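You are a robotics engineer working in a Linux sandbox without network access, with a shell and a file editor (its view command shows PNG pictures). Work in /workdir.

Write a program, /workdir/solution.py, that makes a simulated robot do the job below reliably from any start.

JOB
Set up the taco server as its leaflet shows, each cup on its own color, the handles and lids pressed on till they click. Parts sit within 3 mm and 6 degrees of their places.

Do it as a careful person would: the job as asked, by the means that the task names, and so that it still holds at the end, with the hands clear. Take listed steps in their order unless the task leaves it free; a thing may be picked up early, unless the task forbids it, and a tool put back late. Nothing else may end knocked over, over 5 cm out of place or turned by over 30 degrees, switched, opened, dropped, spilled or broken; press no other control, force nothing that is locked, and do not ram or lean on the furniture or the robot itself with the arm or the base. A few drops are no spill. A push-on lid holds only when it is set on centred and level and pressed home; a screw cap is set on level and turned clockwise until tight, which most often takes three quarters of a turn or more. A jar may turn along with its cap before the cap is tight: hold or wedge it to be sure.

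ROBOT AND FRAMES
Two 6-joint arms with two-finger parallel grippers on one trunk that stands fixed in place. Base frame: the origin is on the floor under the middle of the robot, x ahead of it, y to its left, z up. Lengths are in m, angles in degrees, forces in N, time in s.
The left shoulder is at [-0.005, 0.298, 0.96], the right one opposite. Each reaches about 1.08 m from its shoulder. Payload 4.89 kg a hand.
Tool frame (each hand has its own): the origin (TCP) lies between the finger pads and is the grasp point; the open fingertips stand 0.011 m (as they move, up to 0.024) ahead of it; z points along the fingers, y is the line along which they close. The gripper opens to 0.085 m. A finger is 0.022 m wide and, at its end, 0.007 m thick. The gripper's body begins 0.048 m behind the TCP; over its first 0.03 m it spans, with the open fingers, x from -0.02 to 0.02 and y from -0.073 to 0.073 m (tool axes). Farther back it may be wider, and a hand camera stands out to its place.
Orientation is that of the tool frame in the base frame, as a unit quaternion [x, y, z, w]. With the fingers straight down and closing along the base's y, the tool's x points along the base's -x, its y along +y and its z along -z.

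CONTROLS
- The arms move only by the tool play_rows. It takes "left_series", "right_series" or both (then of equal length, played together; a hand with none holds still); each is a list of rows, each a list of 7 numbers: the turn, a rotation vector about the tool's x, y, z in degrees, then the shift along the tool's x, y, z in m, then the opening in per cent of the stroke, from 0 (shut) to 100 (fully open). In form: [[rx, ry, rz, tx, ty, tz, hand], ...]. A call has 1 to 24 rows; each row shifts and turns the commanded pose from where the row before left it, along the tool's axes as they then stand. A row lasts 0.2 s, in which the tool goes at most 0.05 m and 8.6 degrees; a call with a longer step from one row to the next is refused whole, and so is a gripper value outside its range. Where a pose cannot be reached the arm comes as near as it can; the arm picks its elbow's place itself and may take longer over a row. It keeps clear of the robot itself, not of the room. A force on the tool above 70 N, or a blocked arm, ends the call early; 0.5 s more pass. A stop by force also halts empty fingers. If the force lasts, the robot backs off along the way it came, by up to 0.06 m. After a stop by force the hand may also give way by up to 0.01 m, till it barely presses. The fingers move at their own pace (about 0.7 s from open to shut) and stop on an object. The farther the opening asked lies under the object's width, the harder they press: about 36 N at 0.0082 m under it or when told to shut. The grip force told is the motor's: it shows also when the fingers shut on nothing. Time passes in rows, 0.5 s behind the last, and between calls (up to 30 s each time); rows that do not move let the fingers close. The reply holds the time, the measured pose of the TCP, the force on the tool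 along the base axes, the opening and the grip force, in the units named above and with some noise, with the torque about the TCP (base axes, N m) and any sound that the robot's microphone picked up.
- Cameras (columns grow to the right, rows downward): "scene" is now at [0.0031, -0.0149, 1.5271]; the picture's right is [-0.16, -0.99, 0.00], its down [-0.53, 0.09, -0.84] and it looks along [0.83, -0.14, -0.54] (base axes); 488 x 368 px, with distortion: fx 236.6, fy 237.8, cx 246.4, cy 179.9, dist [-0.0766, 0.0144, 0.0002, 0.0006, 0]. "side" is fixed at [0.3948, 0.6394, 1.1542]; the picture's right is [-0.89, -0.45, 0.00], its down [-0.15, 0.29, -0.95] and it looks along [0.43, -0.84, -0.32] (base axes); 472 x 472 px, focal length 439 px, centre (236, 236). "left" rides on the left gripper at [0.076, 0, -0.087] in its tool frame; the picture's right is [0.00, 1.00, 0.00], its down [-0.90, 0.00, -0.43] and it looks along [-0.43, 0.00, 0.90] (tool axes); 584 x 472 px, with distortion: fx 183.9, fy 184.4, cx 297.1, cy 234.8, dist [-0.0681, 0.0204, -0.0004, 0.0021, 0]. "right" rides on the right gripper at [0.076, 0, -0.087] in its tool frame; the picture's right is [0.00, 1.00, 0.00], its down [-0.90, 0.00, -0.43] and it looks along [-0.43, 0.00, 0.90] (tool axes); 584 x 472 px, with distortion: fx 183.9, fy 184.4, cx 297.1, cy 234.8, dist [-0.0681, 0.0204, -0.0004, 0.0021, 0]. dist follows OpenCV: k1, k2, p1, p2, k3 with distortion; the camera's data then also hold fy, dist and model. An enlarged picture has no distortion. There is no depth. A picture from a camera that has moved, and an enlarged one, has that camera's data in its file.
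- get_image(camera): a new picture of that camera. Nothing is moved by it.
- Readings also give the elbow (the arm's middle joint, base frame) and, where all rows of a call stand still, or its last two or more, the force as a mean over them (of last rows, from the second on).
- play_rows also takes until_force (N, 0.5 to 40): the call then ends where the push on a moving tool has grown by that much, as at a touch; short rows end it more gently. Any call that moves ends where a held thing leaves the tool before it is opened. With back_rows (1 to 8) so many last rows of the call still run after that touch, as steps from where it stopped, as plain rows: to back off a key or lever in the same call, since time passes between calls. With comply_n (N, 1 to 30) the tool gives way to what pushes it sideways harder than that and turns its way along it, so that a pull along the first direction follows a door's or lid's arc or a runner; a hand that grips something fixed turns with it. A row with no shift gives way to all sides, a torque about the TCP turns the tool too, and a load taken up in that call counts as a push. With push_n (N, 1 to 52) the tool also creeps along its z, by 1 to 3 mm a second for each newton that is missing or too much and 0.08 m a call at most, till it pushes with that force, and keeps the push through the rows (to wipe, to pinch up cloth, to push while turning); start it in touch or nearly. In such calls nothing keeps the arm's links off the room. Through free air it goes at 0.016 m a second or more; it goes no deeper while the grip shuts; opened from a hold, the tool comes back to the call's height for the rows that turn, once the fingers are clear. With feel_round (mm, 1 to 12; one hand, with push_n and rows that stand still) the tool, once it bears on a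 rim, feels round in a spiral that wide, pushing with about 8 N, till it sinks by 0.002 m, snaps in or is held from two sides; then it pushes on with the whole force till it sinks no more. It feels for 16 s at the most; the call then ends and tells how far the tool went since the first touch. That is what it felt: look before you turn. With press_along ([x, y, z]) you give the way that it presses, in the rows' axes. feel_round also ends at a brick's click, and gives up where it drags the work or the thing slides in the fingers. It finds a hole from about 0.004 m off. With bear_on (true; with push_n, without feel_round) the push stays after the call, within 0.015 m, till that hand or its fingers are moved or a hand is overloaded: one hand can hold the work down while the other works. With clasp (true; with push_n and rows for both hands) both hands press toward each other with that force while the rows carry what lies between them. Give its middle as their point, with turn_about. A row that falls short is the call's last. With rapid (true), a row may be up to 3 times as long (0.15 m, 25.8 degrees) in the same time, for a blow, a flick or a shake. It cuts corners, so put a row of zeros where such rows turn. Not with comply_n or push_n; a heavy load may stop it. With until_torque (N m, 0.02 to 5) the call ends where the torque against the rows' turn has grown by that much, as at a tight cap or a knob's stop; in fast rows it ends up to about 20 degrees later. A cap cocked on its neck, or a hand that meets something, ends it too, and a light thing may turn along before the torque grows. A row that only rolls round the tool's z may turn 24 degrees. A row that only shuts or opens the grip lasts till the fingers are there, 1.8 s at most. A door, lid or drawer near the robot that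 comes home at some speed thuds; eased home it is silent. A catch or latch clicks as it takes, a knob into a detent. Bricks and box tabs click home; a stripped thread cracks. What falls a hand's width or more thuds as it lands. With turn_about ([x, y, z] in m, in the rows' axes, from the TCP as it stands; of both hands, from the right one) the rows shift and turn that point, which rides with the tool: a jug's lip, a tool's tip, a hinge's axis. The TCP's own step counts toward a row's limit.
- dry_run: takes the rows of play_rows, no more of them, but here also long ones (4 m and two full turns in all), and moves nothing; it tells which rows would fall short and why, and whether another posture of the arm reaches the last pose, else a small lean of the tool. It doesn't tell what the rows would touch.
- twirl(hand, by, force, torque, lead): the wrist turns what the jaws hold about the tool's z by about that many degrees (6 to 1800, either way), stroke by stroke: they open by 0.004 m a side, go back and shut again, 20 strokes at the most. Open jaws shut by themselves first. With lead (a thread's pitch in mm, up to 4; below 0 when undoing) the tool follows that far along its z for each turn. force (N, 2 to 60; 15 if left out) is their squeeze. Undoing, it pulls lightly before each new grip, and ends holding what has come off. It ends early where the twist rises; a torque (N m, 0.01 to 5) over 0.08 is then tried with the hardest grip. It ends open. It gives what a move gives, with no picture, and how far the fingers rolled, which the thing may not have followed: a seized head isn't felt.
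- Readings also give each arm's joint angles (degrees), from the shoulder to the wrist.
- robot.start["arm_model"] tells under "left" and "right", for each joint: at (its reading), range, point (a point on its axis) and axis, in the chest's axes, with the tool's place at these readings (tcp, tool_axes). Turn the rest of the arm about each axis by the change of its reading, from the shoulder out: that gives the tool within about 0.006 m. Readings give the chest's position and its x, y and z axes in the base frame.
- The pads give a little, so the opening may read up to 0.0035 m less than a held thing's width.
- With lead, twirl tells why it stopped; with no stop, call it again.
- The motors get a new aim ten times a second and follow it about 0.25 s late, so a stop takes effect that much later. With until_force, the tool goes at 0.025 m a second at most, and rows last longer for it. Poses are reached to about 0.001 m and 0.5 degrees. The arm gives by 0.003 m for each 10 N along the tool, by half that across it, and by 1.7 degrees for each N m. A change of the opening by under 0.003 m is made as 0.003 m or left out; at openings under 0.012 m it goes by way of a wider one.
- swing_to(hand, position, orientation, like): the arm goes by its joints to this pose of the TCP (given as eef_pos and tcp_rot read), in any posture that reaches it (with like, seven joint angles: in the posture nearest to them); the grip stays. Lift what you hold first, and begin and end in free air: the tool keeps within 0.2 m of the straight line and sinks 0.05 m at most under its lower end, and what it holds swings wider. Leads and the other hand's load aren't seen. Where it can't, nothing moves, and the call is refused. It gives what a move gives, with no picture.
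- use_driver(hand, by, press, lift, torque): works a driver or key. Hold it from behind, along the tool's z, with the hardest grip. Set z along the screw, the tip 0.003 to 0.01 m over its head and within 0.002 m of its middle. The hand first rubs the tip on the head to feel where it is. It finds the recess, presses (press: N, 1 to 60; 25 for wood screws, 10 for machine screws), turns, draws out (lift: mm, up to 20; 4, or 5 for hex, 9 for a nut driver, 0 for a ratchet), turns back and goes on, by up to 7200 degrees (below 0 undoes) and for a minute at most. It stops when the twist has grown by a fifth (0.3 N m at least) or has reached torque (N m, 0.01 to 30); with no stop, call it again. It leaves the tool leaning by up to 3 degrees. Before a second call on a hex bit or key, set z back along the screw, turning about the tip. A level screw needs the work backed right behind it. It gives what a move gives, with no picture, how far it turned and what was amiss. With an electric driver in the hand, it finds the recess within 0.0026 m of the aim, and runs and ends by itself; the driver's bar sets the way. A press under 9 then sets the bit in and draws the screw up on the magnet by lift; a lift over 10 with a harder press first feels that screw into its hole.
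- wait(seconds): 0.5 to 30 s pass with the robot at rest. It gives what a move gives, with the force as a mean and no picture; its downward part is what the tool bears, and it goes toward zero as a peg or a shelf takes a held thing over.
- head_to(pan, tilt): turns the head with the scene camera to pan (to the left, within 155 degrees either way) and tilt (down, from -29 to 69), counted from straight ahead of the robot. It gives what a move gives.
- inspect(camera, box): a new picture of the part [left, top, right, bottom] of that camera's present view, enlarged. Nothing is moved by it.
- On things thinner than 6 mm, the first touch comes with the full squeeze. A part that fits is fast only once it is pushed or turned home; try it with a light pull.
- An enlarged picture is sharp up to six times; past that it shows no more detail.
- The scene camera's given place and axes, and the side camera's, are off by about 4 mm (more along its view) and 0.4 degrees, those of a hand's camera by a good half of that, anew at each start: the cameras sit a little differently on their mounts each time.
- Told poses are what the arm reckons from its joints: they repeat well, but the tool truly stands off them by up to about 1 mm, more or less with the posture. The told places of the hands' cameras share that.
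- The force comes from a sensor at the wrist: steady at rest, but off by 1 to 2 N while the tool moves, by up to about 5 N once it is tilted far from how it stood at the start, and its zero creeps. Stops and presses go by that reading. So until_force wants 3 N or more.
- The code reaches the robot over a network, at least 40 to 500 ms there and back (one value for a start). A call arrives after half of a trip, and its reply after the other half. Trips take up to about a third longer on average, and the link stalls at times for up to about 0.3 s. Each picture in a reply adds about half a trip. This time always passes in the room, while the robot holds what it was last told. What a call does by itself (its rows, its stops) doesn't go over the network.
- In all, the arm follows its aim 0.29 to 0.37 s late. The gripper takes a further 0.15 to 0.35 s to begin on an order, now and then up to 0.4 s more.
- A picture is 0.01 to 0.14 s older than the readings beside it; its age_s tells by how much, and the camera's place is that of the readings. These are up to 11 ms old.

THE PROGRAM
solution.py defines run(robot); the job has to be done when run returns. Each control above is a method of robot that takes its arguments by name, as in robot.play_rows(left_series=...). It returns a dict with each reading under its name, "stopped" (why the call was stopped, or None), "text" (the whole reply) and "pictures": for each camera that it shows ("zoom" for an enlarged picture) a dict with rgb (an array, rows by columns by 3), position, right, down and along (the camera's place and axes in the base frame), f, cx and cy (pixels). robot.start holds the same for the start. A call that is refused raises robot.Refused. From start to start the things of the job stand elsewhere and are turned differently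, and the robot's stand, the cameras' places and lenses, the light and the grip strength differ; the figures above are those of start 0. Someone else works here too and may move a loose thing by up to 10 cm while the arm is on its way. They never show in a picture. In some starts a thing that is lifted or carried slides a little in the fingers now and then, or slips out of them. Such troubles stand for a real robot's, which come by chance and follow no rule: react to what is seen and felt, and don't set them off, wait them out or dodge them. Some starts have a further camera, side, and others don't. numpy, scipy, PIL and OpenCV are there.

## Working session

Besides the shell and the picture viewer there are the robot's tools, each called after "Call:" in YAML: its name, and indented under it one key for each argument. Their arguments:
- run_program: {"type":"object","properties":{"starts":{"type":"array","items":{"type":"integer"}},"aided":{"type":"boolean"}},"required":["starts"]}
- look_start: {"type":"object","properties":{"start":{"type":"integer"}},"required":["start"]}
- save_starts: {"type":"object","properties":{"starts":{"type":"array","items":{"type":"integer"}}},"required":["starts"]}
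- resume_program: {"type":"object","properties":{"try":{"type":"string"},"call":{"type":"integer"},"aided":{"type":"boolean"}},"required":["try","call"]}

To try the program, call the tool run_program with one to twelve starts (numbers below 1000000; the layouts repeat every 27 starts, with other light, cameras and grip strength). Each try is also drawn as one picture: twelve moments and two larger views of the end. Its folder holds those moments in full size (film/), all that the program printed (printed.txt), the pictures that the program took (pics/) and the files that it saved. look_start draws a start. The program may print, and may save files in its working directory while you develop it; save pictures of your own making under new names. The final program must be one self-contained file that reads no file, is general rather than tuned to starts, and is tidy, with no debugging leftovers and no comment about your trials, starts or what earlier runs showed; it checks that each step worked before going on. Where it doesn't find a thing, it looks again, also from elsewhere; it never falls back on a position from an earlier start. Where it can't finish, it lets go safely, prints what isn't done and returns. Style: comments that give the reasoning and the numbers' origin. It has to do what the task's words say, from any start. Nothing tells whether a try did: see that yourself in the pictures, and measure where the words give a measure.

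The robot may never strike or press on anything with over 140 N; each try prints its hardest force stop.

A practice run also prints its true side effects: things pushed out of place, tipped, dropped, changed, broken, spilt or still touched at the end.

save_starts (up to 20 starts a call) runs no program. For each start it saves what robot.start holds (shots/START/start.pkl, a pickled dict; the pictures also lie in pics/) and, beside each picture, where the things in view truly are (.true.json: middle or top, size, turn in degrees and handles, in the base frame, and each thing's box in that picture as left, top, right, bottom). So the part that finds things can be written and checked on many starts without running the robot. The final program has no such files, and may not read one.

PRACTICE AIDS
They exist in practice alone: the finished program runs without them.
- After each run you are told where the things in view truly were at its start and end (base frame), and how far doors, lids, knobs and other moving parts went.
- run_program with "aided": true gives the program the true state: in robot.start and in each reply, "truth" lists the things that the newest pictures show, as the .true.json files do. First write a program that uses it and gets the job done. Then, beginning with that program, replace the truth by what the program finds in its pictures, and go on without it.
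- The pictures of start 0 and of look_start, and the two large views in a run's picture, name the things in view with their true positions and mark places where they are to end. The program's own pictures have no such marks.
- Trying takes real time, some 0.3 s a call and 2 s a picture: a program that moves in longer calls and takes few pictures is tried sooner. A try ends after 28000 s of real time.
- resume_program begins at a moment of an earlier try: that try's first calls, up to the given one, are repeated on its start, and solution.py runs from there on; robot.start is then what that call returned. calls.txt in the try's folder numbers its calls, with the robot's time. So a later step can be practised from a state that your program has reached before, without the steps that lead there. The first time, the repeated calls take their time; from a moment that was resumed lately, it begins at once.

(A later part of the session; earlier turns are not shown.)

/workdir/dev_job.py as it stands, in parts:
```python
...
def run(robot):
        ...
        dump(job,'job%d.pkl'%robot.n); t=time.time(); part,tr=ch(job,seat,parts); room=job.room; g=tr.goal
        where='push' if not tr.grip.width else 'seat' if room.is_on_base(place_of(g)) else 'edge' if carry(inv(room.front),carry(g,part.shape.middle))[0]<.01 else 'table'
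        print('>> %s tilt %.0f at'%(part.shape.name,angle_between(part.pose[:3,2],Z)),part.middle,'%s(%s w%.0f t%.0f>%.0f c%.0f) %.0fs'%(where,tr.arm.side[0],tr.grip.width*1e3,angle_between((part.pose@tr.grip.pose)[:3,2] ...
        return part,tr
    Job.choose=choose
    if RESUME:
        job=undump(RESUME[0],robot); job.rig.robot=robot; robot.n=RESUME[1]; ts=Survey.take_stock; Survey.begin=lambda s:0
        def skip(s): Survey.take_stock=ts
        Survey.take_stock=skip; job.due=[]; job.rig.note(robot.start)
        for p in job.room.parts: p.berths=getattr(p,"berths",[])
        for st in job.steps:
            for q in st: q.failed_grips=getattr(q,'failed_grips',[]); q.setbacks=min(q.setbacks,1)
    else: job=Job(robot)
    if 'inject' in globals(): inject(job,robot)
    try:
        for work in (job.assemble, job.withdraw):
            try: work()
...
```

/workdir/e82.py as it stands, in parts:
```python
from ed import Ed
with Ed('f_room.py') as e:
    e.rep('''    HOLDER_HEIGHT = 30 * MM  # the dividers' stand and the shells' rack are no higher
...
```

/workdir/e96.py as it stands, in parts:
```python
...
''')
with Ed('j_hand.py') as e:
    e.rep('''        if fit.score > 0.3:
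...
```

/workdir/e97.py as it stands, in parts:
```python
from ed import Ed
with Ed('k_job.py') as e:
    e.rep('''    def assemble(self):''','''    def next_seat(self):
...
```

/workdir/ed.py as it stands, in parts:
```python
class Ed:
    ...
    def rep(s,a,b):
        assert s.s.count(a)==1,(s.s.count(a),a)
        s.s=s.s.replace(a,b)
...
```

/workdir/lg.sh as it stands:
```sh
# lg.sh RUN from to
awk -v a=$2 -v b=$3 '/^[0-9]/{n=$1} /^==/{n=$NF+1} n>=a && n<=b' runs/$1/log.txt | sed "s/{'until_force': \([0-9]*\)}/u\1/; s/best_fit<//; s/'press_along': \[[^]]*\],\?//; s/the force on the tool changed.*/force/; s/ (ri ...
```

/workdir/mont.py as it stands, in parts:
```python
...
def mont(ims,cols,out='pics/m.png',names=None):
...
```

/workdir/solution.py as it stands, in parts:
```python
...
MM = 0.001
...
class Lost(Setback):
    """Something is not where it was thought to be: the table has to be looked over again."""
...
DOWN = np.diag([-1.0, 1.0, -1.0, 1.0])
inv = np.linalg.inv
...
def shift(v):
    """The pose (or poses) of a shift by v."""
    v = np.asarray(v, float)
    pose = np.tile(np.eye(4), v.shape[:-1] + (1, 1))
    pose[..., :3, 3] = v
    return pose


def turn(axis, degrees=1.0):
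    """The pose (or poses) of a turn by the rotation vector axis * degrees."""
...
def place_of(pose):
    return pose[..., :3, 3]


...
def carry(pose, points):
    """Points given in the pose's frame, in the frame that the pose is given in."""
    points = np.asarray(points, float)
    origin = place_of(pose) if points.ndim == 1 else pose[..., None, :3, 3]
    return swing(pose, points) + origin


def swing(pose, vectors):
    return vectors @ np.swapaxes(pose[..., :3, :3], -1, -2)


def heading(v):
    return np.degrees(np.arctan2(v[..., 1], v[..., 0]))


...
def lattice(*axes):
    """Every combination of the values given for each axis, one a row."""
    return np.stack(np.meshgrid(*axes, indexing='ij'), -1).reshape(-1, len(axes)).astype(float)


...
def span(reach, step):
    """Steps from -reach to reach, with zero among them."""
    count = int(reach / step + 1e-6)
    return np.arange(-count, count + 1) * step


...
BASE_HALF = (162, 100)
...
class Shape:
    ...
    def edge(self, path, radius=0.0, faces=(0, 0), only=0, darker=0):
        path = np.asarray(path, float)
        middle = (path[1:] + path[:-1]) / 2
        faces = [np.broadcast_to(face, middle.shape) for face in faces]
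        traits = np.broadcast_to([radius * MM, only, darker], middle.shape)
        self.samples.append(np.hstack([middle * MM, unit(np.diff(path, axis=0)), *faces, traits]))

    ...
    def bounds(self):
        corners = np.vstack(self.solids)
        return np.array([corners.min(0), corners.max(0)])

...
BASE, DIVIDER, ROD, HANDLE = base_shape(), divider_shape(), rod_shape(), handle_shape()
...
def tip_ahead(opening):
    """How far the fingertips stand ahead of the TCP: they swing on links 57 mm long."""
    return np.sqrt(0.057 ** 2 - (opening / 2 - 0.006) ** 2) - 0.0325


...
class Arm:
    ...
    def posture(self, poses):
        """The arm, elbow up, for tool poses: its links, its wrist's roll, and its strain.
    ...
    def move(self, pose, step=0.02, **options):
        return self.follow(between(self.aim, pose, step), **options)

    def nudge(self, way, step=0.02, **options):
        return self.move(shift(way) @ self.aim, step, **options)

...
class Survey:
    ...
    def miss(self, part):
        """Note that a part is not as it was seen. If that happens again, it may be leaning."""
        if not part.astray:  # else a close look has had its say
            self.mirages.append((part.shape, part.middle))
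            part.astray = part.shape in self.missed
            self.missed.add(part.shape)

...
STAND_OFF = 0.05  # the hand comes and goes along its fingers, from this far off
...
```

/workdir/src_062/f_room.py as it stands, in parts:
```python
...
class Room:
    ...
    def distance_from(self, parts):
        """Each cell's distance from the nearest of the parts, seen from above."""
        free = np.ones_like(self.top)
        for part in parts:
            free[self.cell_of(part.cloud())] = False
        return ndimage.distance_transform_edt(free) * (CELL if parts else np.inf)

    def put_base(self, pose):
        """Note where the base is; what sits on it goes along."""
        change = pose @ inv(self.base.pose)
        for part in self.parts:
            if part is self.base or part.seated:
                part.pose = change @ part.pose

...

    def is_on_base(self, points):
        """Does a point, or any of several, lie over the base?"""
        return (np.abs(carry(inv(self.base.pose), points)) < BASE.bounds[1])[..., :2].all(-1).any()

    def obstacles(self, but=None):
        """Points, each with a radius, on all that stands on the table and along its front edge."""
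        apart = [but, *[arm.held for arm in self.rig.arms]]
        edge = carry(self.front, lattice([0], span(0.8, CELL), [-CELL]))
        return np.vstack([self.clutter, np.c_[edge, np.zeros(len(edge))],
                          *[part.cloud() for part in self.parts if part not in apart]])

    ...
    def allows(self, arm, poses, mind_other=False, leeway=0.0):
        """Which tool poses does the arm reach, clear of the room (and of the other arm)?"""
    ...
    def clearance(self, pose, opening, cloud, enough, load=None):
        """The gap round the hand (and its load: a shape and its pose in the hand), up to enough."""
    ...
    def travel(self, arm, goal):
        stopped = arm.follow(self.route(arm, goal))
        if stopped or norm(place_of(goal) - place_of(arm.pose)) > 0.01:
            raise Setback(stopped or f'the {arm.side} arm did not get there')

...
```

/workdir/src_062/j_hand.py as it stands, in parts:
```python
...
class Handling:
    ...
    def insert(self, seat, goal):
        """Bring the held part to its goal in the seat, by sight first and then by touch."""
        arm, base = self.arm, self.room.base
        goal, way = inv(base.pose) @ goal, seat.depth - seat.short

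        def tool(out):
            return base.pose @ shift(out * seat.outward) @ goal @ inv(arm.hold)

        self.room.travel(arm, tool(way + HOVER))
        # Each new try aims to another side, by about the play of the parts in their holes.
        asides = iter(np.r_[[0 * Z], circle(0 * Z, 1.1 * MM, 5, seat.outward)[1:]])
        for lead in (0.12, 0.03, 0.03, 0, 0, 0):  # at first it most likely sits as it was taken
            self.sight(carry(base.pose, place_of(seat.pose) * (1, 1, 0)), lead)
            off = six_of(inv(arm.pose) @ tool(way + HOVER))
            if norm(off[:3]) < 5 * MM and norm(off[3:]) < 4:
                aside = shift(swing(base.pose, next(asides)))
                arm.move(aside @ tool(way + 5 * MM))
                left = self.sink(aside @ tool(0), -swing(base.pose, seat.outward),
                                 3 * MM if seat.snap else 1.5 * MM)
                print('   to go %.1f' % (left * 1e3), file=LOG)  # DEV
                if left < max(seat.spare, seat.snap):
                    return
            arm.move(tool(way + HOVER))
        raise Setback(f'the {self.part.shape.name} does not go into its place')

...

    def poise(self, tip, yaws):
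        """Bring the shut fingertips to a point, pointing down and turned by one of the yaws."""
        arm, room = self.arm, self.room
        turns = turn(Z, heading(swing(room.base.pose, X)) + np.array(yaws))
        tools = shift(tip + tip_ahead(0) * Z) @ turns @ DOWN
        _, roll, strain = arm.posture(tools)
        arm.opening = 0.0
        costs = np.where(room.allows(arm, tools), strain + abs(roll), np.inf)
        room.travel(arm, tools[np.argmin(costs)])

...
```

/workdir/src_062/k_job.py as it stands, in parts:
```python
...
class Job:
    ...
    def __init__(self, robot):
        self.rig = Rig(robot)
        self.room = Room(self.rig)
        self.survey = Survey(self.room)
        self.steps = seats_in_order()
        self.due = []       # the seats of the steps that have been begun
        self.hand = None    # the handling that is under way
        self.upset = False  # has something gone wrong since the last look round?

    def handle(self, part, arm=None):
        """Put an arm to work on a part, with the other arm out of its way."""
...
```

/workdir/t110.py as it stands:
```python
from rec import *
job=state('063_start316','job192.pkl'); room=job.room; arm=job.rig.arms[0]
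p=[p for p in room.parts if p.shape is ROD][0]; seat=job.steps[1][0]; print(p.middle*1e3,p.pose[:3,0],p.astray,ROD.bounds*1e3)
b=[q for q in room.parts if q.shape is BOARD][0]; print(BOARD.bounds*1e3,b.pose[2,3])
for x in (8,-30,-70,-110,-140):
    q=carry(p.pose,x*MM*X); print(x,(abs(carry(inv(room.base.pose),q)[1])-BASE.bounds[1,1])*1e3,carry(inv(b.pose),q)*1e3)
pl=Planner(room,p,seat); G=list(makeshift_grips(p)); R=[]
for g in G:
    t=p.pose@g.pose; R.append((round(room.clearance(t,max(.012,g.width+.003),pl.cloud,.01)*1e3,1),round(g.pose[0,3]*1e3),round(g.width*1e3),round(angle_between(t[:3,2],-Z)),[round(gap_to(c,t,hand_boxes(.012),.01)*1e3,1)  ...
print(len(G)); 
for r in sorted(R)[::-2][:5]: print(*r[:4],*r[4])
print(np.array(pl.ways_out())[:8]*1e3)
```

```bash
cd /workdir && python3 build.py && time python3 t110.py; ls runs/063_start316 | head -30; ls runs/063_start316/pics | tail -20; cat runs/063_start316/printed.txt | head -20; sed -n 1,140p src/b_shapes.py
```

```text
[ 855.76 -384.54  746.29] [ 0.05 -1.    0.03] True [[-146.   -8.   -8.]
 [  16.    8.    8.]]
[[-160.   -35.   -18. ]
 [ 160.    35.     8.5]] 0.7583514013582568
8 11.738011088787442 [132.26 -43.75 -10.02]
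-30 14.438930778858467 [ 94.41 -46.83 -11.24]
-70 17.282004136827762 [ 54.56 -50.08 -12.54]
-110 20.125077494797168 [ 14.71 -53.33 -13.83]
-140 22.25738251327411 [-15.17 -55.77 -14.8 ]
2840
-0.2 -128 6 0 10.0 0.3 1.7
-0.5 -120 6 0 10.0 -0.5 1.0
-0.8 -116 6 20 10.0 -0.8 1.0
-0.8 -116 6 20 10.0 -0.8 1.0
-0.9 8 16 40 10.0 -3.1 6.0
[[-3.62 65.9   0.  ]
 [-3.29 59.91  0.  ]
 [-2.96 53.92  0.  ]
 [-2.63 47.93  0.  ]
 [-2.31 41.94  0.  ]
 [-1.98 35.95  0.  ]]
calls.txt
film
film.png
job118.pkl
job125.pkl
job192.pkl
job280.pkl
job337.pkl
job366.pkl
job408.pkl
job439.pkl
job441.pkl
job45.pkl
job47.pkl
job498.pkl
job527.pkl
job534.pkl
job593.pkl
job595.pkl
job63.pkl
job65.pkl
job80.pkl
job82.pkl
job97.pkl
job99.pkl
log.txt
pics
printed.txt
rec.pkl
solution.py
629_zoom.json
629_zoom.png
631_zoom.json
631_zoom.png
633_zoom.json
633_zoom.png
636_zoom.json
636_zoom.png
638_zoom.json
638_zoom.png
639_zoom.json
639_zoom.png
641_zoom.json
641_zoom.png
643_zoom.json
643_zoom.png
645_zoom.json
645_zoom.png
646_zoom.json
646_zoom.png
125 held thing left tool. | 192 no tie rod is in sight and in reach. | 280 no tie rod is in sight and in reach. | 337 fallen tie rod is not in sight. | 366 no tie rod is in sight and in reach. | 408 fallen tie rod is not in sight. | 441 tie rod is not where it was. | 498 fallen tie rod is not in sight. | 534 jaws missed tie rod. | 593 fallen tie rod is not in sight. | 593 Stopped: a step cannot be finished | 595 ['tie rod'] | # --------------------------------------------------------------------------
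# The kit, in millimetres, as measured on the parts
# --------------------------------------------------------------------------

# The base's frame lies in the middle of its top: x runs toward the cups' end,
# y toward the green well.
BASE_HALF = (162, 100)
BASE_THICK = 20
SLOTS_X = (-112, -68, -24, 20)
WELL_X, WELL_DEPTH = 76, 9
WELLS_Y = {'white': -64, 'red': 0, 'green': 64}
SPOON_X, SPOON_DEPTH = 120, 15
HANDLE_X, HANDLE_LEG, HANDLE_BAR, HANDLE_PIN = 148, 32, 34, 12
ROD_Y, ROD_Z = 69, 26
ROD_SHAFT, ROD_KNOB = 146, 16
CUP_HEIGHT = 38
LID_SKIRT, LID_TOP, LID_KNOB_TOP = 6, 8, 21
SHELL_HEIGHT = 55
STAND_HEIGHT = 14  # of the stand that the dividers come in
# The board that the rod, the handles and the spoons come on, from the middle of its top.
BOARD_THICK = 18
BOARD_ROD, BOARD_HANDLES, BOARD_SPOONS, BOARD_ROW = (75, -22, 8), (-105, -5), (70, 105, 140), 18


class Shape:
    """The wire model of a part.

    Each edge sample has a centre, a tangent and a radius: it stands for one side
    of a tube's outline, or, with radius 0, for a sharp edge. It shows if one or
    both of its two faces do, or, with 'only', if just so many do: a faint edge
    shows only against the background. 'darker' tells its darker side, if any.
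    """

    def __init__(self, name, round_about=None):
        self.name = name
        self.round_about = round_about  # the index of its axis, if it is round
        self.samples = []
        self.patches = {}  # colour: points that have it; a search starts from the very first
        self.upturned = {}  # colour: what it looks like when the part lies upside down
        self.solids = []   # (low corner, high corner) of boxes that cover the part
        self.flesh = []    # points on it and in it
        self.rests = []    # the poses in which it is laid out over the table top; bare table last
        self.tumbles = []  # further poses in which it may come to rest after a fall
        self.alike = [np.eye(4)]  # turns that leave the part as it is
        self.twins = [np.eye(4)]  # turns that only a close look tells apart
        self.spins = []           # wrong turns in which it fits its place all the same
        self.elbow_room = 6 * MM  # a second sighting within this is the same part
        self.squeeze = 10 * MM    # how far under its width the jaws are sent: the full force
        self.brittle = False
        self.give = 0.0           # how far it rocks aside, without harm, in its place
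        if round_about is not None:  # an odd count, so that opposite grips fall in between
            self.alike = turn(np.eye(3)[round_about], np.arange(25) * 360 / 25)

    def edge(self, path, radius=0.0, faces=(0, 0), only=0, darker=0):
        path = np.asarray(path, float)
        middle = (path[1:] + path[:-1]) / 2
        faces = [np.broadcast_to(face, middle.shape) for face in faces]
        traits = np.broadcast_to([radius * MM, only, darker], middle.shape)
        self.samples.append(np.hstack([middle * MM, unit(np.diff(path, axis=0)), *faces, traits]))

    def tube(self, path, radius, dark=False):
        for side in (1, -1):
            self.edge(path, side * radius, darker=-side * dark)
        for start, end in zip(path, path[1:]):
            hoop = swing(turn_onto(Z, end - start), circle(0 * Z, radius, int(10 + 2 * radius)))
            self.flesh.extend(line(start, end, 2)[:, None] + hoop)

    def ring(self, centre, radius, count, axis=Z, hole=False, taper=0.0, **traits):
        """The rim of a round face that looks along axis, or of a hole in such a face."""
        path = circle(centre, radius, count, axis)
        outward = unit(path[1:] + path[:-1] - 2 * np.asarray(centre))
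        self.edge(path, faces=(axis, axis if hole else outward + taper * axis), **traits)

    def polygon(self, corners, counts, **traits):
        for start, end, count in zip(corners, corners[1:] + corners[:1], counts):
            self.edge(line(start, end, count), **traits)

    def block(self, low, high, counts):
        """The twelve edges of a box, with so many samples along each axis."""
        for along in range(3):
            a, b = (along + 1) % 3, (along + 2) % 3
            for side_a, side_b in itertools.product((-1, 1), repeat=2):
                ends = np.array([low, high], float)
                ends[:, a] = (high if side_a > 0 else low)[a]
                ends[:, b] = (high if side_b > 0 else low)[b]
                self.edge(line(*ends, counts[along]),
                          faces=(side_a * np.eye(3)[a], side_b * np.eye(3)[b]))

    def patch(self, colour, points):
        self.patches[colour] = np.vstack([*self.patches.get(colour, ()), np.multiply(points, MM)])

    def solid(self, low, high):
        self.solids.append(np.array([low, high], float) * MM)

    def slab(self, low, high):
        """A box that the part fills to the corners."""
        self.solid(low, high)
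        self.flesh.append(filling(low, high, 3))

    def drum(self, radii, heights):
        """A round piece of the part, about its z."""
        for (radius, z), share in itertools.product(zip(radii, heights), (1, 0.85, 0.6, 0.3)):
            self.flesh.append(circle(z * Z, share * radius, int(90 * share ** 2)))

    def rest(self, height, axis=Z, degrees=0, fallen=False):
        rests = self.tumbles if fallen else self.rests
        rests.append(shift(Z * height * MM) @ turn(axis, degrees))

    @cached_property
    def wire(self):
        return np.vstack(self.samples)

    @cached_property
    def body(self):
        """Points that fill the part."""
        sharp_edges = self.wire[self.wire[:, 12] == 0, :3]
        return np.vstack([sharp_edges, *[points * MM for points in self.flesh]])

    @cached_property
    def blinds(self):
        """Poses and boxes that hide the part's own edges: its solids' cores, as it may be round."""
        return [(np.eye(4), [box.mean(0) + (box - box.mean(0)) * 0.68 for box in self.solids])]

    @cached_property
    def bounds(self):
        corners = np.vstack(self.solids)
        return np.array([corners.min(0), corners.max(0)])

    @cached_property
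    def middle(self):
        return self.bounds.mean(0)

    @cached_property
    def radius(self):
        return norm(self.wire[:, :3] - self.middle).max()

    @cached_property
    def plain_rests(self):
        """Its rests that need no holder."""
        return [rest for rest in self.rests[-1:] + self.tumbles
real	0m10.892s
user	0m11.037s
sys	0m0.092s
```

```bash
cd /workdir && ls runs/063_start316/pics | awk -F_ '$1>=160 && $1<=195' | grep png; sed -n 1,40p mont.py; sed -n 140,404p src/b_shapes.py
```

```text
162_zoom.png
164_zoom.png
166_zoom.png
167_zoom.png
170_zoom.png
173_zoom.png
175_zoom.png
176_zoom.png
178_zoom.png
181_zoom.png
184_zoom.png
186_zoom.png
188_zoom.png
189_zoom.png
192_zoom.png
195_zoom.png
import sys,pickle,numpy as np,cv2
from PIL import Image
def mont(ims,cols,out='pics/m.png',names=None):
    H=max(i.shape[0] for i in ims);W=max(i.shape[1] for i in ims)
    rows=-(-len(ims)//cols); M=np.zeros((rows*H,cols*W,3),np.uint8)
    for k,i in enumerate(ims):
        if i.ndim==2: i=np.dstack([i]*3)
        i=np.ascontiguousarray(i.astype(np.uint8)).copy()
        if names: cv2.putText(i,str(names[k]),(4,14),0,0.5,(255,255,0),1)
        M[k//cols*H:k//cols*H+i.shape[0],k%cols*W:k%cols*W+i.shape[1]]=i
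    Image.fromarray(M).save(out)
if __name__=='__main__':
    P=pickle.load(open(sys.argv[1]+'/pics.pkl','rb'))
    n=sys.argv[3:] or list(P)
    mont([P[k]['rgb'] for k in n],int(sys.argv[2]),names=n)
        return [rest for rest in self.rests[-1:] + self.tumbles
                if carry(rest, self.body)[:, 2].min() < 2 * MM]

    def grounded(self, pose, floor):
        """The pose raised or lowered till the part touches a floor of that height."""
        return shift((floor - carry(pose, self.body)[:, 2].min()) * Z) @ pose

    def toppled(self, pose, floor):
        """The pose tipped into the nearest rest on such a floor."""
        ups = [(rest @ alike)[2, :3] for rest in self.plain_rests for alike in self.alike]
        up, middle = max(swing(pose, np.array(ups)), key=lambda up: up[2]), carry(pose, self.middle)
        return self.grounded(shift(middle) @ turn_onto(up, Z) @ shift(-middle) @ pose, floor)


def line(start, end, count):
    return np.linspace(start, end, count + 1)


def filling(low, high, step):
    return lattice(*[np.linspace(a, b, int((b - a) / step) + 2) for a, b in zip(low, high)])


def circle(centre, radius, count, axis=Z):
    first = np.roll(np.abs(axis), 1) * radius
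    return centre + swing(turn(axis, np.linspace(0, 360, count + 1)), first)


def base_shape():
    shape = Shape('base')
    low, high = (-BASE_HALF[0], -BASE_HALF[1], -BASE_THICK), (*BASE_HALF, 0)
    shape.block(low, high, (24, 16, 1))
    shape.slab(low, high)
    shape.rest(BASE_THICK)
    for x in SLOTS_X:
        corners = [(x + 3.2, -55, 0), (x + 3.2, 55, 0), (x - 3.2, 55, 0), (x - 3.2, -55, 0)]
        shape.polygon(corners, (9, 1, 9, 1), darker=1)
    for colour in ('red', 'green', 'white'):
        y = WELLS_Y[colour]
        shape.ring((WELL_X, y, 0), 24.5, 16, hole=True)
        shape.ring((SPOON_X, y, 0), 4.3, 8, hole=True, darker=1)
        shape.patch(colour, circle((WELL_X, y, -WELL_DEPTH / 2), 13, 6)[1:])
    for x, y in lattice((-HANDLE_X, HANDLE_X), (-HANDLE_LEG, HANDLE_LEG)):
        shape.ring((x, y, 0), 4.1, 8, hole=True, darker=1)
    return shape


def divider_shape():
    """The origin lies where the plate stands on the base; the hole is at +y."""
    shape = Shape('divider')
    shape.block((-3, -78, 0), (3, 78, 42), (4, 20, 8))
    shape.slab((-3, -78, 0), (3, 78, 42))
    shape.slab((-3, -55, -10), (3, 55, 0))
    for side in (1, -1):
        shape.ring((3 * side, ROD_Y, ROD_Z), 3.8, 10, side * X, hole=True)
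        shape.polygon([(2.7 * side, y, z) for y, z in ((55, 0), (55, -9.6), (-55, -9.6), (-55, 0))],
                      (2, 10, 2), faces=(side * X, side * X))
    shape.patch('wood', [(0, y, 40) for y in (0, 72, -72, 25, -25, 50, -50)])
    shape.patch('wood', [(0, y, 6) for y in (0, 70, -70)])
    shape.twins.append(turn(Z, 180))
    shape.rest(STAND_HEIGHT)
    for degrees in (90, -90):
        shape.rest(3, Y, degrees, fallen=True)
    return shape


def rack_shape():
    """The base with its dividers, which still show when other parts hide most of it."""
    shape = base_shape()
    for x in SLOTS_X:
        shape.block((x - 3, -78, -3), (x + 3, 78, 42), (1, 10, 4))
    shape.samples = [rows[(rows[:, 2] > 0) | (i < len(BASE.samples))]
                     for i, rows in enumerate(shape.samples)]
    return shape


def rod_shape():
    """The origin lies where the shaft leaves the knob; the tip points along -x."""
    shape = Shape('tie rod', round_about=0)
    shape.tube(line((3 - ROD_SHAFT, 0, 0), (-6, 0, 0), 22), 3)
    shape.tube(line((1, 0, 0), (ROD_KNOB - 1, 0, 0), 6), 8, dark=True)
    shape.ring((ROD_KNOB, 0, 0), 7.7, 20, X, only=1)
    shape.ring((0, 0, 0), 7.9, 20, -X, only=1)
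    shape.ring((-ROD_SHAFT, 0, 0), 1, 6, -X, only=1, taper=0.7)
    shape.solid((-ROD_SHAFT, -3, -3), (0, 3, 3))
    shape.solid((0, -8, -8), (ROD_KNOB, 8, 8))
    shape.patch('black', [(9, 0, 0), (9, 4, 0), (9, -4, 0), (13, 0, 0), (5, 0, 0)])
    shape.patch('steel', line((-20, 0, 0), (-140, 0, 0), 6))
    shape.rest(BOARD_THICK + BOARD_ROD[2])
    shape.rest(8, -Y, 2)
    return shape


def handle_shape():
    """The origin lies between the collars' undersides; the bar runs along y."""
    shape = Shape('handle')
    shape.alike.append(turn(Z, 180))
    shape.tube(line((0, -20, HANDLE_BAR), (0, 20, HANDLE_BAR), 8), 4.9)
    shape.solid((-5, -32, 29), (5, 32, 39))
    shape.patch('black', (0, 0, HANDLE_BAR))
    bend = np.radians(np.linspace(0, 90, 5))
    for side in (1, -1):
        y = side * HANDLE_LEG
        shape.tube(line((0, y, 6), (0, y, 22), 4), 4.9)
        shape.tube(np.c_[0 * bend, side * (20 + 12 * np.cos(bend)), 22 + 12 * np.sin(bend)], 4.9)
        shape.tube(line((0, y, -10), (0, y, -2), 2), 3.8)
        shape.ring((0, y, 0), 7.5, 12, -Z, only=1)
        shape.solid((-5, y - 5, 3), (5, y + 5, 32))
        shape.solid((-7, y - 7, 0), (7, y + 7, 3))
        shape.solid((-4, y - 4, -HANDLE_PIN), (4, y + 4, 0))
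        shape.flesh.append(circle((0, y, -HANDLE_PIN), 3, 8))
        shape.patch('black', [(0, y, 4), (0, y, 18), (0, side * 28, 30),
                              (0, side * 15, HANDLE_BAR)])
    shape.patch('not black', [(0, 0, 12), (0, 0, 50), (0, 48, 20), (0, -48, 20)])
    shape.rest(BOARD_THICK)
    shape.rest(HANDLE_PIN)
    shape.rest(7.5, Y, 94.4)
    return shape


def cup_shape(colour):
    shape = Shape(colour + ' cup', round_about=2)
    shape.ring((0, 0, CUP_HEIGHT), 27, 36)
    shape.ring((0, 0, CUP_HEIGHT), 24, 18, hole=True)
    shape.ring((0, 0, 1), 23.6, 28, -Z, taper=0.2)
    shape.tube(line((0, 0, 28), (0, 0, 37), 2), 27)
    shape.solid((-24, -24, 0), (24, 24, CUP_HEIGHT))
    heights = np.arange(0, CUP_HEIGHT, 2)
    shape.drum(np.minimum(23.6 + heights / 8, 27), heights)
    shape.patch(colour, [(0, 0, 35), *circle((0, 0, 36), 19, 8)[1:]])
    shape.squeeze = 4.5 * MM
    shape.rest(0)
    shape.rest(23.4, Y, 83, fallen=True)
    shape.rest(CUP_HEIGHT, Y, 180, fallen=True)
    return shape


def lid_shape():
    """The lid is clear: both sides of its skirt show."""
    shape = Shape('lid', round_about=2)
    shape.ring((0, 0, 7.5), 30, 32, only=1)
    for radius in (30, 28.5):
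        shape.ring((0, 0, 0), radius, 20, -Z, only=1)
    shape.ring((0, 0, LID_KNOB_TOP), 8, 20, only=1, darker=1, taper=0.3)
    shape.ring((0, 0, LID_TOP), 8.1, 20, -Z, only=1, darker=-1)
    shape.tube(line((0, 0, 10), (0, 0, 19), 3), 8.6, dark=True)
    shape.solid((-26, -26, 0), (26, 26, LID_TOP))
    shape.solid((-8, -8, LID_TOP), (8, 8, LID_KNOB_TOP))
    shape.drum([30] * 4, range(0, LID_TOP, 2))
    shape.patch('black', [(0, 0, 16), *circle((0, 0, 16), 5, 4)[1:]])
    shape.patch('not black', circle((0, 0, LID_TOP), 24, 5)[1:])
    shape.rest(0)
    shape.rest(LID_KNOB_TOP, Y, 180, fallen=True)
    shape.rest(22.2, Y, 149.5, fallen=True)  # on its knob and its rim
    shape.rest(26, Y, 60, fallen=True)       # leaning; left alone like that, it falls right way up
    shape.upturned = {'black': 'grey'}
    return shape


def spoon_shape():
    """The origin lies at the stem's end; the bowl is hollow toward -y."""
    shape = Shape('spoon')
    shape.tube(line((0, 0, 2), (0, 0, 14), 2), 4)
    shape.tube(line((0, 0, 16), (0, 0, 60), 12), 4)
    shape.ring((0, 0, 0.5), 3.7, 6, -Z, only=1)
    around = np.radians(np.linspace(-60, 240, 25))
    shape.edge(np.c_[11 * np.cos(around), 0 * around - 2, 78 + 15.4 * np.sin(around)])
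    shape.solid((-4, -4, 0), (4, 4, 64))
    shape.solid((-11, -2.2, 64), (11, 2.2, 93))
    for y, share in lattice((-2.2, 0, 2.2), (1, 0.75, 0.5, 0.25)):
        shape.flesh.append(circle(0 * Y, share, int(60 * share), Y) * (11, 0, 15.4) + (0, y, 78))
    shape.patch('wood', [(0, 0, 78), (7, 0, 78), (-7, 0, 78), (0, 0, 88), (0, 0, 55), (0, 0, 30)])
    shape.twins.append(turn(Z, 180))
    shape.spins = turn(Z, np.arange(30, 360, 30))
    shape.rest(BOARD_THICK - SPOON_DEPTH)
    shape.rest(4, X, -90)
    shape.rest(4, X, 90, fallen=True)
    return shape


def shell_rim(angles, inset=0):
    """A disc, folded round a radius of 9.3 till its walls lean out by 10.5 degrees."""
    across, along = 60 * np.sin(np.radians(angles)), 61.3 * np.cos(np.radians(angles))
    bend = np.minimum(np.abs(across) / 9.3, np.radians(79.5))
    wall, radius = np.abs(across) - 9.3 * bend, 9.3 - inset
    return np.c_[np.sign(across) * (radius * np.sin(bend) + wall * np.cos(bend)), along,
                 10 - radius * np.cos(bend) + wall * np.sin(bend)]


def shell_shape():
    """The origin lies under the middle of the fold, which runs along y."""
    shape = Shape('shell')
    shape.alike.append(turn(Z, 180))
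    shape.edge(shell_rim(np.linspace(0, 360, 73)))
    walls = []
    for side in (1, -1):
        shape.edge(shell_rim(side * np.linspace(40, 140, 15), inset=2.2))
        flanks = swing(turn(Y, (12, -12)), -side * X)
        shape.edge(line((0, -54, 10), (0, 54, 10), 14), side * 10.1, flanks, only=2)  # the fold
        walls.append(shift(10 * MM * Z) @ turn(Y, side * 10.5) @ shift(side * 8.2 * MM * X))
    rim = carry(inv(walls[0]), shell_rim(np.linspace(14, 82, 12)) * MM) - MM
    shape.blinds = [(wall, [[(-0.1 * MM, -y, -6 * MM), (0.1 * MM, y, z)] for _, y, z in rim])
                    for wall in walls]
    shape.twins += [a @ inv(b) for a, b in (walls, walls[::-1])]  # one wall taken for the other
    shape.solid((-12, -60, 0), (12, 60, 25))
    shape.solid((-16, -45, 25), (16, 45, 44))
    shape.solid((-17, -25, 44), (17, 25, SHELL_HEIGHT))
    shape.patch('corn', [(0, 0, 25), (0, 50, 10), (0, -50, 10), (11, 0, 42), (-11, 0, 42),
                         (0, 28, 20), (0, -28, 20)])
    rim = shell_rim(np.linspace(-90, 90, 91))
    shape.flesh.extend(np.linspace(rim, rim * (1, -1, 1), 31))
    shape.brittle, shape.give = True, 1.2 * MM
    shape.rest(8)  # in its rack
    shape.rest(0)
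    shape.rest(7.5, Y, 79.5, fallen=True)
    shape.rest(51, Y, 135, fallen=True)  # on one rim; left alone like that, it falls on its side
    return shape


def board_shape():
    shape = Shape('board')
    shape.block((-160, -35, -BOARD_THICK), (160, 35, 0), (24, 10, 1))
    shape.slab((-160, -35, -BOARD_THICK), (160, 35, 0))
    for x in (-45, 45):
        shape.solid((x - 6, -29, 0), (x + 6, -15, 8.5))  # the rod's rests
    for x, leg in lattice(BOARD_HANDLES, (-HANDLE_LEG, HANDLE_LEG)):
        shape.ring((x + leg, BOARD_ROW, 0), 4.3, 10, hole=True, darker=1)
    for x in BOARD_SPOONS:
        shape.ring((x, BOARD_ROW, 0), 4.3, 10, hole=True, darker=1)
    shape.patch('wood', [(x, -5, 0) for x in (0, -150, 150, -100, 100, -50, 50)])
    shape.twins.append(turn(Z, 180))
    shape.rest(BOARD_THICK)
    return shape


def leaflet_shape():
    """An A3 sheet that leans back. It is only there to be kept clear of."""
    shape = Shape('leaflet')
    shape.polygon([(0, -210, 0), (0, 210, 0), (0, 210, 297), (0, -210, 297)], (28, 20, 28, 20),
                  faces=(-X, -X))
    shape.solid((-5, -210, 0), (10, 210, 297))
    shape.patch('not table', lattice([0], (0, -195, 195), (15, 70, 150)))
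    shape.rest(0, Y, 30)
    shape.elbow_room = 0.1 * X
    return shape


def edge_shape():
    """A stretch of the table's front edge; x runs into the table."""
    shape = Shape('edge of the table')
    shape.edge(line((0, -400, 0), (0, 400, 0), 80))
    shape.solid((0, -400, -2), (2, 400, 0))
    return shape


BASE, DIVIDER, ROD, HANDLE = base_shape(), divider_shape(), rod_shape(), handle_shape()
LID, SPOON, SHELL = lid_shape(), spoon_shape(), shell_shape()
RACK, BOARD, LEAFLET, EDGE = rack_shape(), board_shape(), leaflet_shape(), edge_shape()
CUPS = {colour: cup_shape(colour) for colour in WELLS_Y}
ON_THE_BOARD = {
    ROD: shift(np.array([BOARD_ROD]) * MM),
    HANDLE: shift(lattice(BOARD_HANDLES, [BOARD_ROW], [0]) * MM) @ turn(Z, 90),
    SPOON: shift(lattice(BOARD_SPOONS, [BOARD_ROW], [-SPOON_DEPTH]) * MM),
}
```

```bash
cd /workdir && python3 -c "
from mont import *
ims=[np.array(Image.open('runs/063_start316/pics/%d_zoom.png'%n).convert('RGB')) for n in (184,186,188,189)]
mont([cv2.resize(i,(500,400)) for i in ims],2,'/tmp/m.png')"; bash lg.sh 063_start316 120 600 | cut -c1-170 | head -40
```

```text
121 r 4 21.1 [.8759, -.3471, .8289] F [.9, -1.1, -.3] w .0178 .0 
122 r 4 21.1 u10 [.8802, -.3767, .7889] F [1.3, -.9, -.7] w .0178 .1 
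123 r 1 .0 [.8802, -.3766, .7889] F [1.0, -.8, -.5] w .0059 36.6 
124 r 5 .0 [.8802, -.3767, .8135] F [.8, -1.0, -1.5] w .0059 37.2 
125 r 9 .0 [.8214, -.4762, .8388] F [1.3, -1.2, -.4] w .0 31.5 thud stopped in row 7: the held thing left the tool 
!! Trying again: stopped in row 7: the held thing left the tool.
126 r 4 .0 [.8215, -.476, .8388] F [1.1, -1.1, -.3] w .0 31.3 
127 r 1 21.1 [.8215, -.476, .8388] F [1.3, -1.1, -.6] w .0178 .0 
128 r 7 21.1 [.822, -.4459, .8788] F [.8, -1.5, -.7] w .0178 .1 
129 r 19 21.1 [.8664, -.4716, .9117] F [-.9, 1.1, -.6] w .0178 .1 
131 r 16 21.1 [.869, -.3912, .9273] F [-.3, -.7, -.5] w .0178 .0 
133 r 24 21.1 [.8663, -.4089, .9274] F [.7, -.9, -.3] w .0178 .1 
134 r 4 21.1 [.8661, -.4104, .9278] F [.2, -.8, -.1] w .0178 .0 
136 r 18 21.1 [.8666, -.3315, .9135] F [.9, -.3, -.5] w .0178 .0 
138 r 8 21.1 [.8115, -.4021, .9296] F [.3, 1.1, -.8] w .0178 .0 
 fit tie rod free_fit<find_anyhow .41 [70, 76, 79, 79, 64, 41] [-.5 .1 1.6 -.1 -2. .4]
 fit tie rod free_fit<find_anyhow .41 [72, 73, 79, 78, 63, 40] [ .7 -.7 1.6 -.1 -1.7 -.3]
 fit tie rod free_fit<find_anyhow .41 [70, 75, 79, 78, 63, 40] [-.8 -.1 .6 -.1 -1.5 .1]
 fit tie rod free_fit<find_anyhow .41 [70, 76, 79, 79, 64, 41] [-.5 .1 1.6 -.1 -2. .4]
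 fit tie rod free_fit<find_anyhow .32 [60, 61, 65, 70, 54, 17] [ 1.1 -3.2 1. -.1 -.2 -1.5]
 fit tie rod free_fit<find_anyhow .32 [67, 61, 64, 70, 61, 17] [-.6 3.4 -3.4 -0. 1.6 3.4]
 fit tie rod free_fit<find_anyhow .28 [63, 49, 31, 51, 57, 21] [ .7 .2 -1. 0. .6 .8]
141 r 19 21.1 [.8893, -.3829, .8859] F [-.6, .0, .1] w .0178 .1 
143 r 24 21.1 [.8872, -.3853, .8867] F [.9, -1.0, -.3] w .0178 .1 
144 r 4 21.1 [.8869, -.3858, .8868] F [.7, -1.4, -.4] w .0178 .1 
146 r 16 21.1 [.8484, -.3854, .8901] F [.1, .6, -.4] w .0178 .0 
 fit tie rod free_fit<close_look .49 [68, 75, 66, 39] [ .4 -.1 .1 -.1 -1.3 -1.1]
 fit tie rod free_fit<close_look .44 [67, 72, 66, 41] [ 0. .3 -0. 0. 0. 1.2]
149 r 8 21.1 [.8667, -.472, .9114] F [-.4, 1.0, -.6] w .0178 .2 
151 r 16 21.1 [.8691, -.3913, .9268] F [-.8, -.4, -.7] w .0178 .1 
153 r 24 21.1 [.8666, -.4086, .927] F [.5, -1.2, -.3] w .0178 .0 
154 r 4 21.1 [.866, -.4108, .928] F [.2, -.9, -.2] w .0178 .1 
156 r 18 21.1 [.8664, -.331, .913] F [.3, -.7, -.6] w .0178 .1 
158 r 8 21.1 [.8117, -.4014, .929] F [.1, .9, -1.0] w .0178 .0 
 fit tie rod free_fit<find_anyhow .39 [61, 62, 64, 70, 56, 19] [ 1.5 3.4 -1.2 -.1 1. 1.6]
 fit tie rod free_fit<find_anyhow .39 [62, 61, 65, 69, 57, 19] [ 1.5 .6 1. -.1 -.7 .2]
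 fit tie rod free_fit<find_anyhow .42 [69, 67, 72, 77, 64, 41] [ 3.4 -.6 6.7 0. -3.5 -.2]
 fit tie rod free_fit<find_anyhow .39 [61, 62, 64, 70, 56, 19] [ 1.5 3.4 -1.2 -.1 1. 1.6]
 fit tie rod free_fit<find_anyhow .44 [73, 74, 78, 78, 65, 43] [1.6 2.1 1.5 0. .5 1.6]
 fit tie rod free_fit<find_anyhow .37 [67, 59, 63, 75, 56, 16] [-1.7 -5.5 -2.7 -.1 1.7 -3.3]
```

View /tmp/m.png

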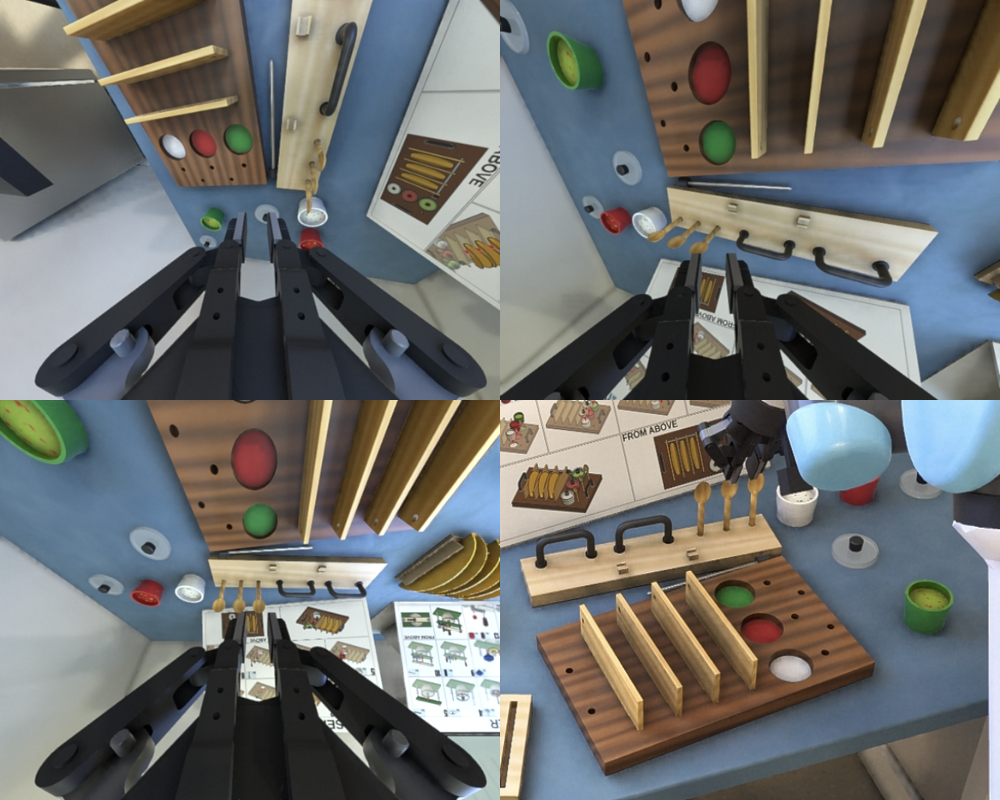

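```bash
cd /workdir && cat > e99.py <<'EOF'
from ed import Ed
with Ed('j_hand.py') as e:
    e.rep('''    def poise(self, tip, yaws):
        """Bring the shut fingertips to a point, pointing down and turned by one of the yaws."""
        arm, room = self.arm, self.room
        turns = turn(Z, heading(swing(room.base.pose, X)) + np.array(yaws))
        tools = shift(tip + tip_ahead(0) * Z) @ turns @ DOWN
        _, roll, strain = arm.posture(tools)
''','''    def widen_gap(self):
        """Slide the base 2 cm away from the part, with the shut fingertips 5 mm over its edge."""
        arm, room, base = self.arm, self.room, self.room.base
        x, y, _ = carry(inv(base.pose), self.part.middle) / MM
        way, cloud = swing(base.pose, -np.sign(y) * 0.02 * Y), room.obstacles()
        # Pushed a little toward the part's end, the base gives way most at that end.
        stations = sorted(x / 5 + span(60, 4), key=lambda station: abs(station - x / 5))
        tips = carry(base.pose, lattice(stations, [np.copysign(BASE_HALF[1] + 9, y)], [-5]) * MM)
        for tool in np.vstack([self.upright_tools(tip, (0, 180)) for tip in tips]):
            sweep = shift([0 * Z, 0.02 * Z, STAND_OFF * Z]) @ tool
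            if (room.allows(arm, sweep).all()
                    and all(room.clearance(pose, 0.0, cloud, MM) >= MM for pose in sweep)):
                arm.opening = 0.0
                room.travel(arm, sweep[-1])
                if not arm.move(tool, 5 * MM, until_force=self.GENTLE):
                    arm.nudge(way, 4 * MM, until_force=20)  # over twice what slides the base
                    room.put_base(shift(place_of(arm.pose - tool) * (0.85, 0.85, 0)) @ base.pose)
                    arm.nudge(-0.1 * way)
                arm.nudge(STAND_OFF * Z)
                return

    def upright_tools(self, tip, yaws):
        """Tool poses that point down, with the shut fingertips at tip, at some yaws to the base."""
        turns = turn(Z, heading(swing(self.room.base.pose, X)) + np.array(yaws))
        return shift(tip + tip_ahead(0) * Z) @ turns @ DOWN

    def poise(self, tip, yaws):
        """Bring the shut fingertips to a point, at whichever of the yaws suits the arm best."""
        arm, room, tools = self.arm, self.room, self.upright_tools(tip, yaws)
        _, roll, strain = arm.posture(tools)
''')
with Ed('f_room.py') as e:
    e.rep('''    def is_on_base(self, points):
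        """Does a point, or any of several, lie over the base?"""
        return (np.abs(carry(inv(self.base.pose), points)) < BASE.bounds[1])[..., :2].all(-1).any()
''','''    def is_on_base(self, points, margin=0.0):
        """Does a point, or any of several, lie over the base or within a margin of it?"""
        local = np.abs(carry(inv(self.base.pose), points))
        return (local < BASE.bounds[1] + margin)[..., :2].all(-1).any()
''')
with Ed('k_job.py') as e:
    e.rep('''        self.upset = False  # has something gone wrong since the last look round?
''','''        self.upset = False  # has something gone wrong since the last look round?
        self.slides = 2     # so often the base may yet be slid, to stay within 5 cm of its place
''')
    e.rep('''        for part in parts:
            self.survey.miss(part)
        raise Lost(''','''        for part in parts:
            alongside = part not in in_the_way and self.room.is_on_base(part.middle, 0.03 * Y)
            if part.astray and alongside and self.slides:
                self.slides -= 1
                self.handle(part).widen_gap()
            self.survey.miss(part)
        raise Lost(''')
EOF
python3 e99.py; sed -i "s/job.due=\[\]; job.rig.note/job.due=[]; job.slides=getattr(job,'slides',2); job.rig.note/" dev_job.py; grep -n slides dev_job.py; bash res.sh 063_start316 192; echo 'CAP=420' >> solution.py; grep -n CAP dev_log.py; sed -n 190,194p runs/063_start316/calls.txt | cut -c1-150
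```

```text
26:        Survey.take_stock=skip; job.due=[]; job.slides=getattr(job,'slides',2); job.rig.note(robot.start)
4:CALLS=[]; CAP=1600
11:            if len(CALLS)>CAP: raise KeyboardError('cap')
190 421.0 s play_rows
191 421.2 s inspect
192 421.5 s inspect
193 435.1 s play_rows
194 435.3 s inspect
```

```bash
cd /workdir && cat > e100.py <<'EOF'
from ed import Ed
with Ed('j_hand.py') as e:
    e.rep('(0.85, 0.85, 0)','(1, 1, 0)')
with Ed('k_job.py') as e:
    e.rep('''            alongside = part not in in_the_way and self.room.is_on_base(part.middle, 0.03 * Y)
            if part.astray and alongside and self.slides:
''','''            on, alongside = (self.room.is_on_base(part.middle, gap * Y) for gap in (0, 0.03))
            if part.astray and alongside and not on and self.slides:
''')
EOF
python3 e100.py; bash res.sh 063_start316 192; echo 'CAP=260' >> solution.py
```

```text
(no output)
```

Call:
resume_program:
  try: "063_start316"
  call: 192
  aided: true

```text
start 316: the program ran to its end; ended at 1004 s after 260 calls; force stops 0; side effects: none; picture: runs/064_start316/film.png
truly, at the start (base frame, m): taco server base middle [0.73, -0.329, 0.75], turned -83.0 degrees; rack divider middle [0.708, 0.008, 0.77], turned -109.0 degrees; rack divider middle [0.697, -0.026, 0.77], turned -109.0 degrees; rack divider middle [0.685, -0.06, 0.77], turned -109.0 degrees; rack divider middle [0.673, -0.094, 0.77], turned -109.0 degrees; taco shell middle [0.907, 0.03, 0.775], turned -102.0 degrees; taco shell middle [0.896, -0.023, 0.775], turned -102.0 degrees; taco shell middle [0.885, -0.076, 0.775], turned -102.0 degrees; tie rod middle [0.885, -0.336, 0.766], turned 178.0 degrees; guacamole cup middle [0.71, -0.6, 0.759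], turned 50.0 degrees; dip spoon middle [0.923, -0.398, 0.79], turned -92.0 degrees; salsa cup middle [0.955, -0.637, 0.759], turned -84.0 degrees; dip spoon middle [0.922, -0.433, 0.79], turned -92.0 degrees; sour cream cup middle [0.94, -0.539, 0.759], turned 76.0 degrees; dip spoon middle [0.921, -0.468, 0.79], turned -92.0 degrees; carrying handle middle [0.929, -0.223, 0.771], turned -2.0 degrees
truly, at the end (base frame, m): taco server base middle [0.716, -0.332, 0.75], turned -84.0 degrees; rack divider middle [0.718, -0.351, 0.776], turned -84.0 degrees; rack divider middle [0.713, -0.308, 0.776], turned -84.0 degrees; rack divider middle [0.708, -0.264, 0.776], turned -84.0 degrees; rack divider middle [0.703, -0.22, 0.776], turned -84.0 degrees; taco shell middle [0.907, 0.03, 0.775], turned -102.0 degrees; taco shell middle [0.896, -0.023, 0.775], turned -102.0 degrees; taco shell middle [0.885, -0.076, 0.775], turned -102.0 degrees; tie rod middle [0.779, -0.282, 0.785], turned 6.0 degrees; guacamole cup middle [0.788, -0.4, 0.77], turned 40.0 degrees; dip spoon middle [0.923, -0.398, 0.79], turned -92.0 degrees; salsa cup middle [0.725, -0.407, 0.77], turned -80.0 degrees; dip spoon middle [0.922, -0.433, 0.79], turned -92.0 degrees; sour cream cup middle [0.661, -0.414, 0.77], turned 76.0 degrees; dip spoon middle [0.921, -0.468, 0.79], turned -92.0 degrees; carrying handle middle [0.699, -0.185, 0.774], turned -84.0 degrees
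197 no tie rod is in sight and in reach. | 452  line 2622, in make_move
    hand.take(transfer.grip)
    ~~~~~~~~~^^^^^^^^^^^^^^^
  File "solution.py", line 2377, in take
    arm.jaws(max(grip.width - part.shape.squeeze, 0))
    ~~~~~~~~^^^^^^^^^^^^^^^^^^^^^^^^^^^^^^^^^^^^^^^^^
  File "solution.py", line 1304, in jaws
    return self.play([self.aim])
           ~~~~~~~~~^^^^^^^^^^^^
  File "solution.py", line 1275, in play
    stopped = self.rig.note(self.rig.robot.play_rows(**series, **options))
                            ~~~~~~~~~~~~~~~~~~~~~~~~^^^^^^^^^^^^^^^^^^^^^
  File "solution.py", line 2784, in call
    if len(CALLS)>CAP: raise KeyboardError('cap')
                       ^^^^^^^^^^^^^^^^^^^^^^^^^^
<run_path>.KeyboardError: cap
 |
```

```bash
cd /workdir && cat runs/063_start318/printed.txt; echo; grep -n '!!' runs/063_start318/log.txt; bash lg.sh 064_start316 192 198 | cut -c1-170 | head
```

```text
329 spoon did not come along. | 359 spoon did not come along. | 393 base is not where it was. | 571 ALL DONE | 
827:!! Trying again: the spoon did not come along.
910:!! Trying again: the spoon did not come along.
997:!! Trying again: the base is not where it was.
1397:!! ALL DONE
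== tie rod 192
 misfit tie rod [113.4 47.9 -4.4] 4.5
193 r 19 .0 [.8383, -.3128, .8297] F [-.3, .2, -.2] w .0 31.1 
194 r 11 .0 {'until_force': 3.5} [.839, -.313, .7797] F [.1, .1, -.4] w .0 31.5 
195 r 6 .0 u20 [.8207, -.3157, .7803] F [5.4, .1, -1.8] w .0 31.3 
196 r 2 .0 [.8214, -.3155, .78] F [1.4, .1, .6] w .0 31.2 
197 r 4 .0 [.8208, -.3154, .8302] F [.1, -.2, -.7] w .0 31.7 
!! Trying again: no tie rod is in sight and in reach.
198 r 17 .0 [.8862, -.4564, .9115] F [-1.0, 1.1, -.3] w .0 31.3 
```

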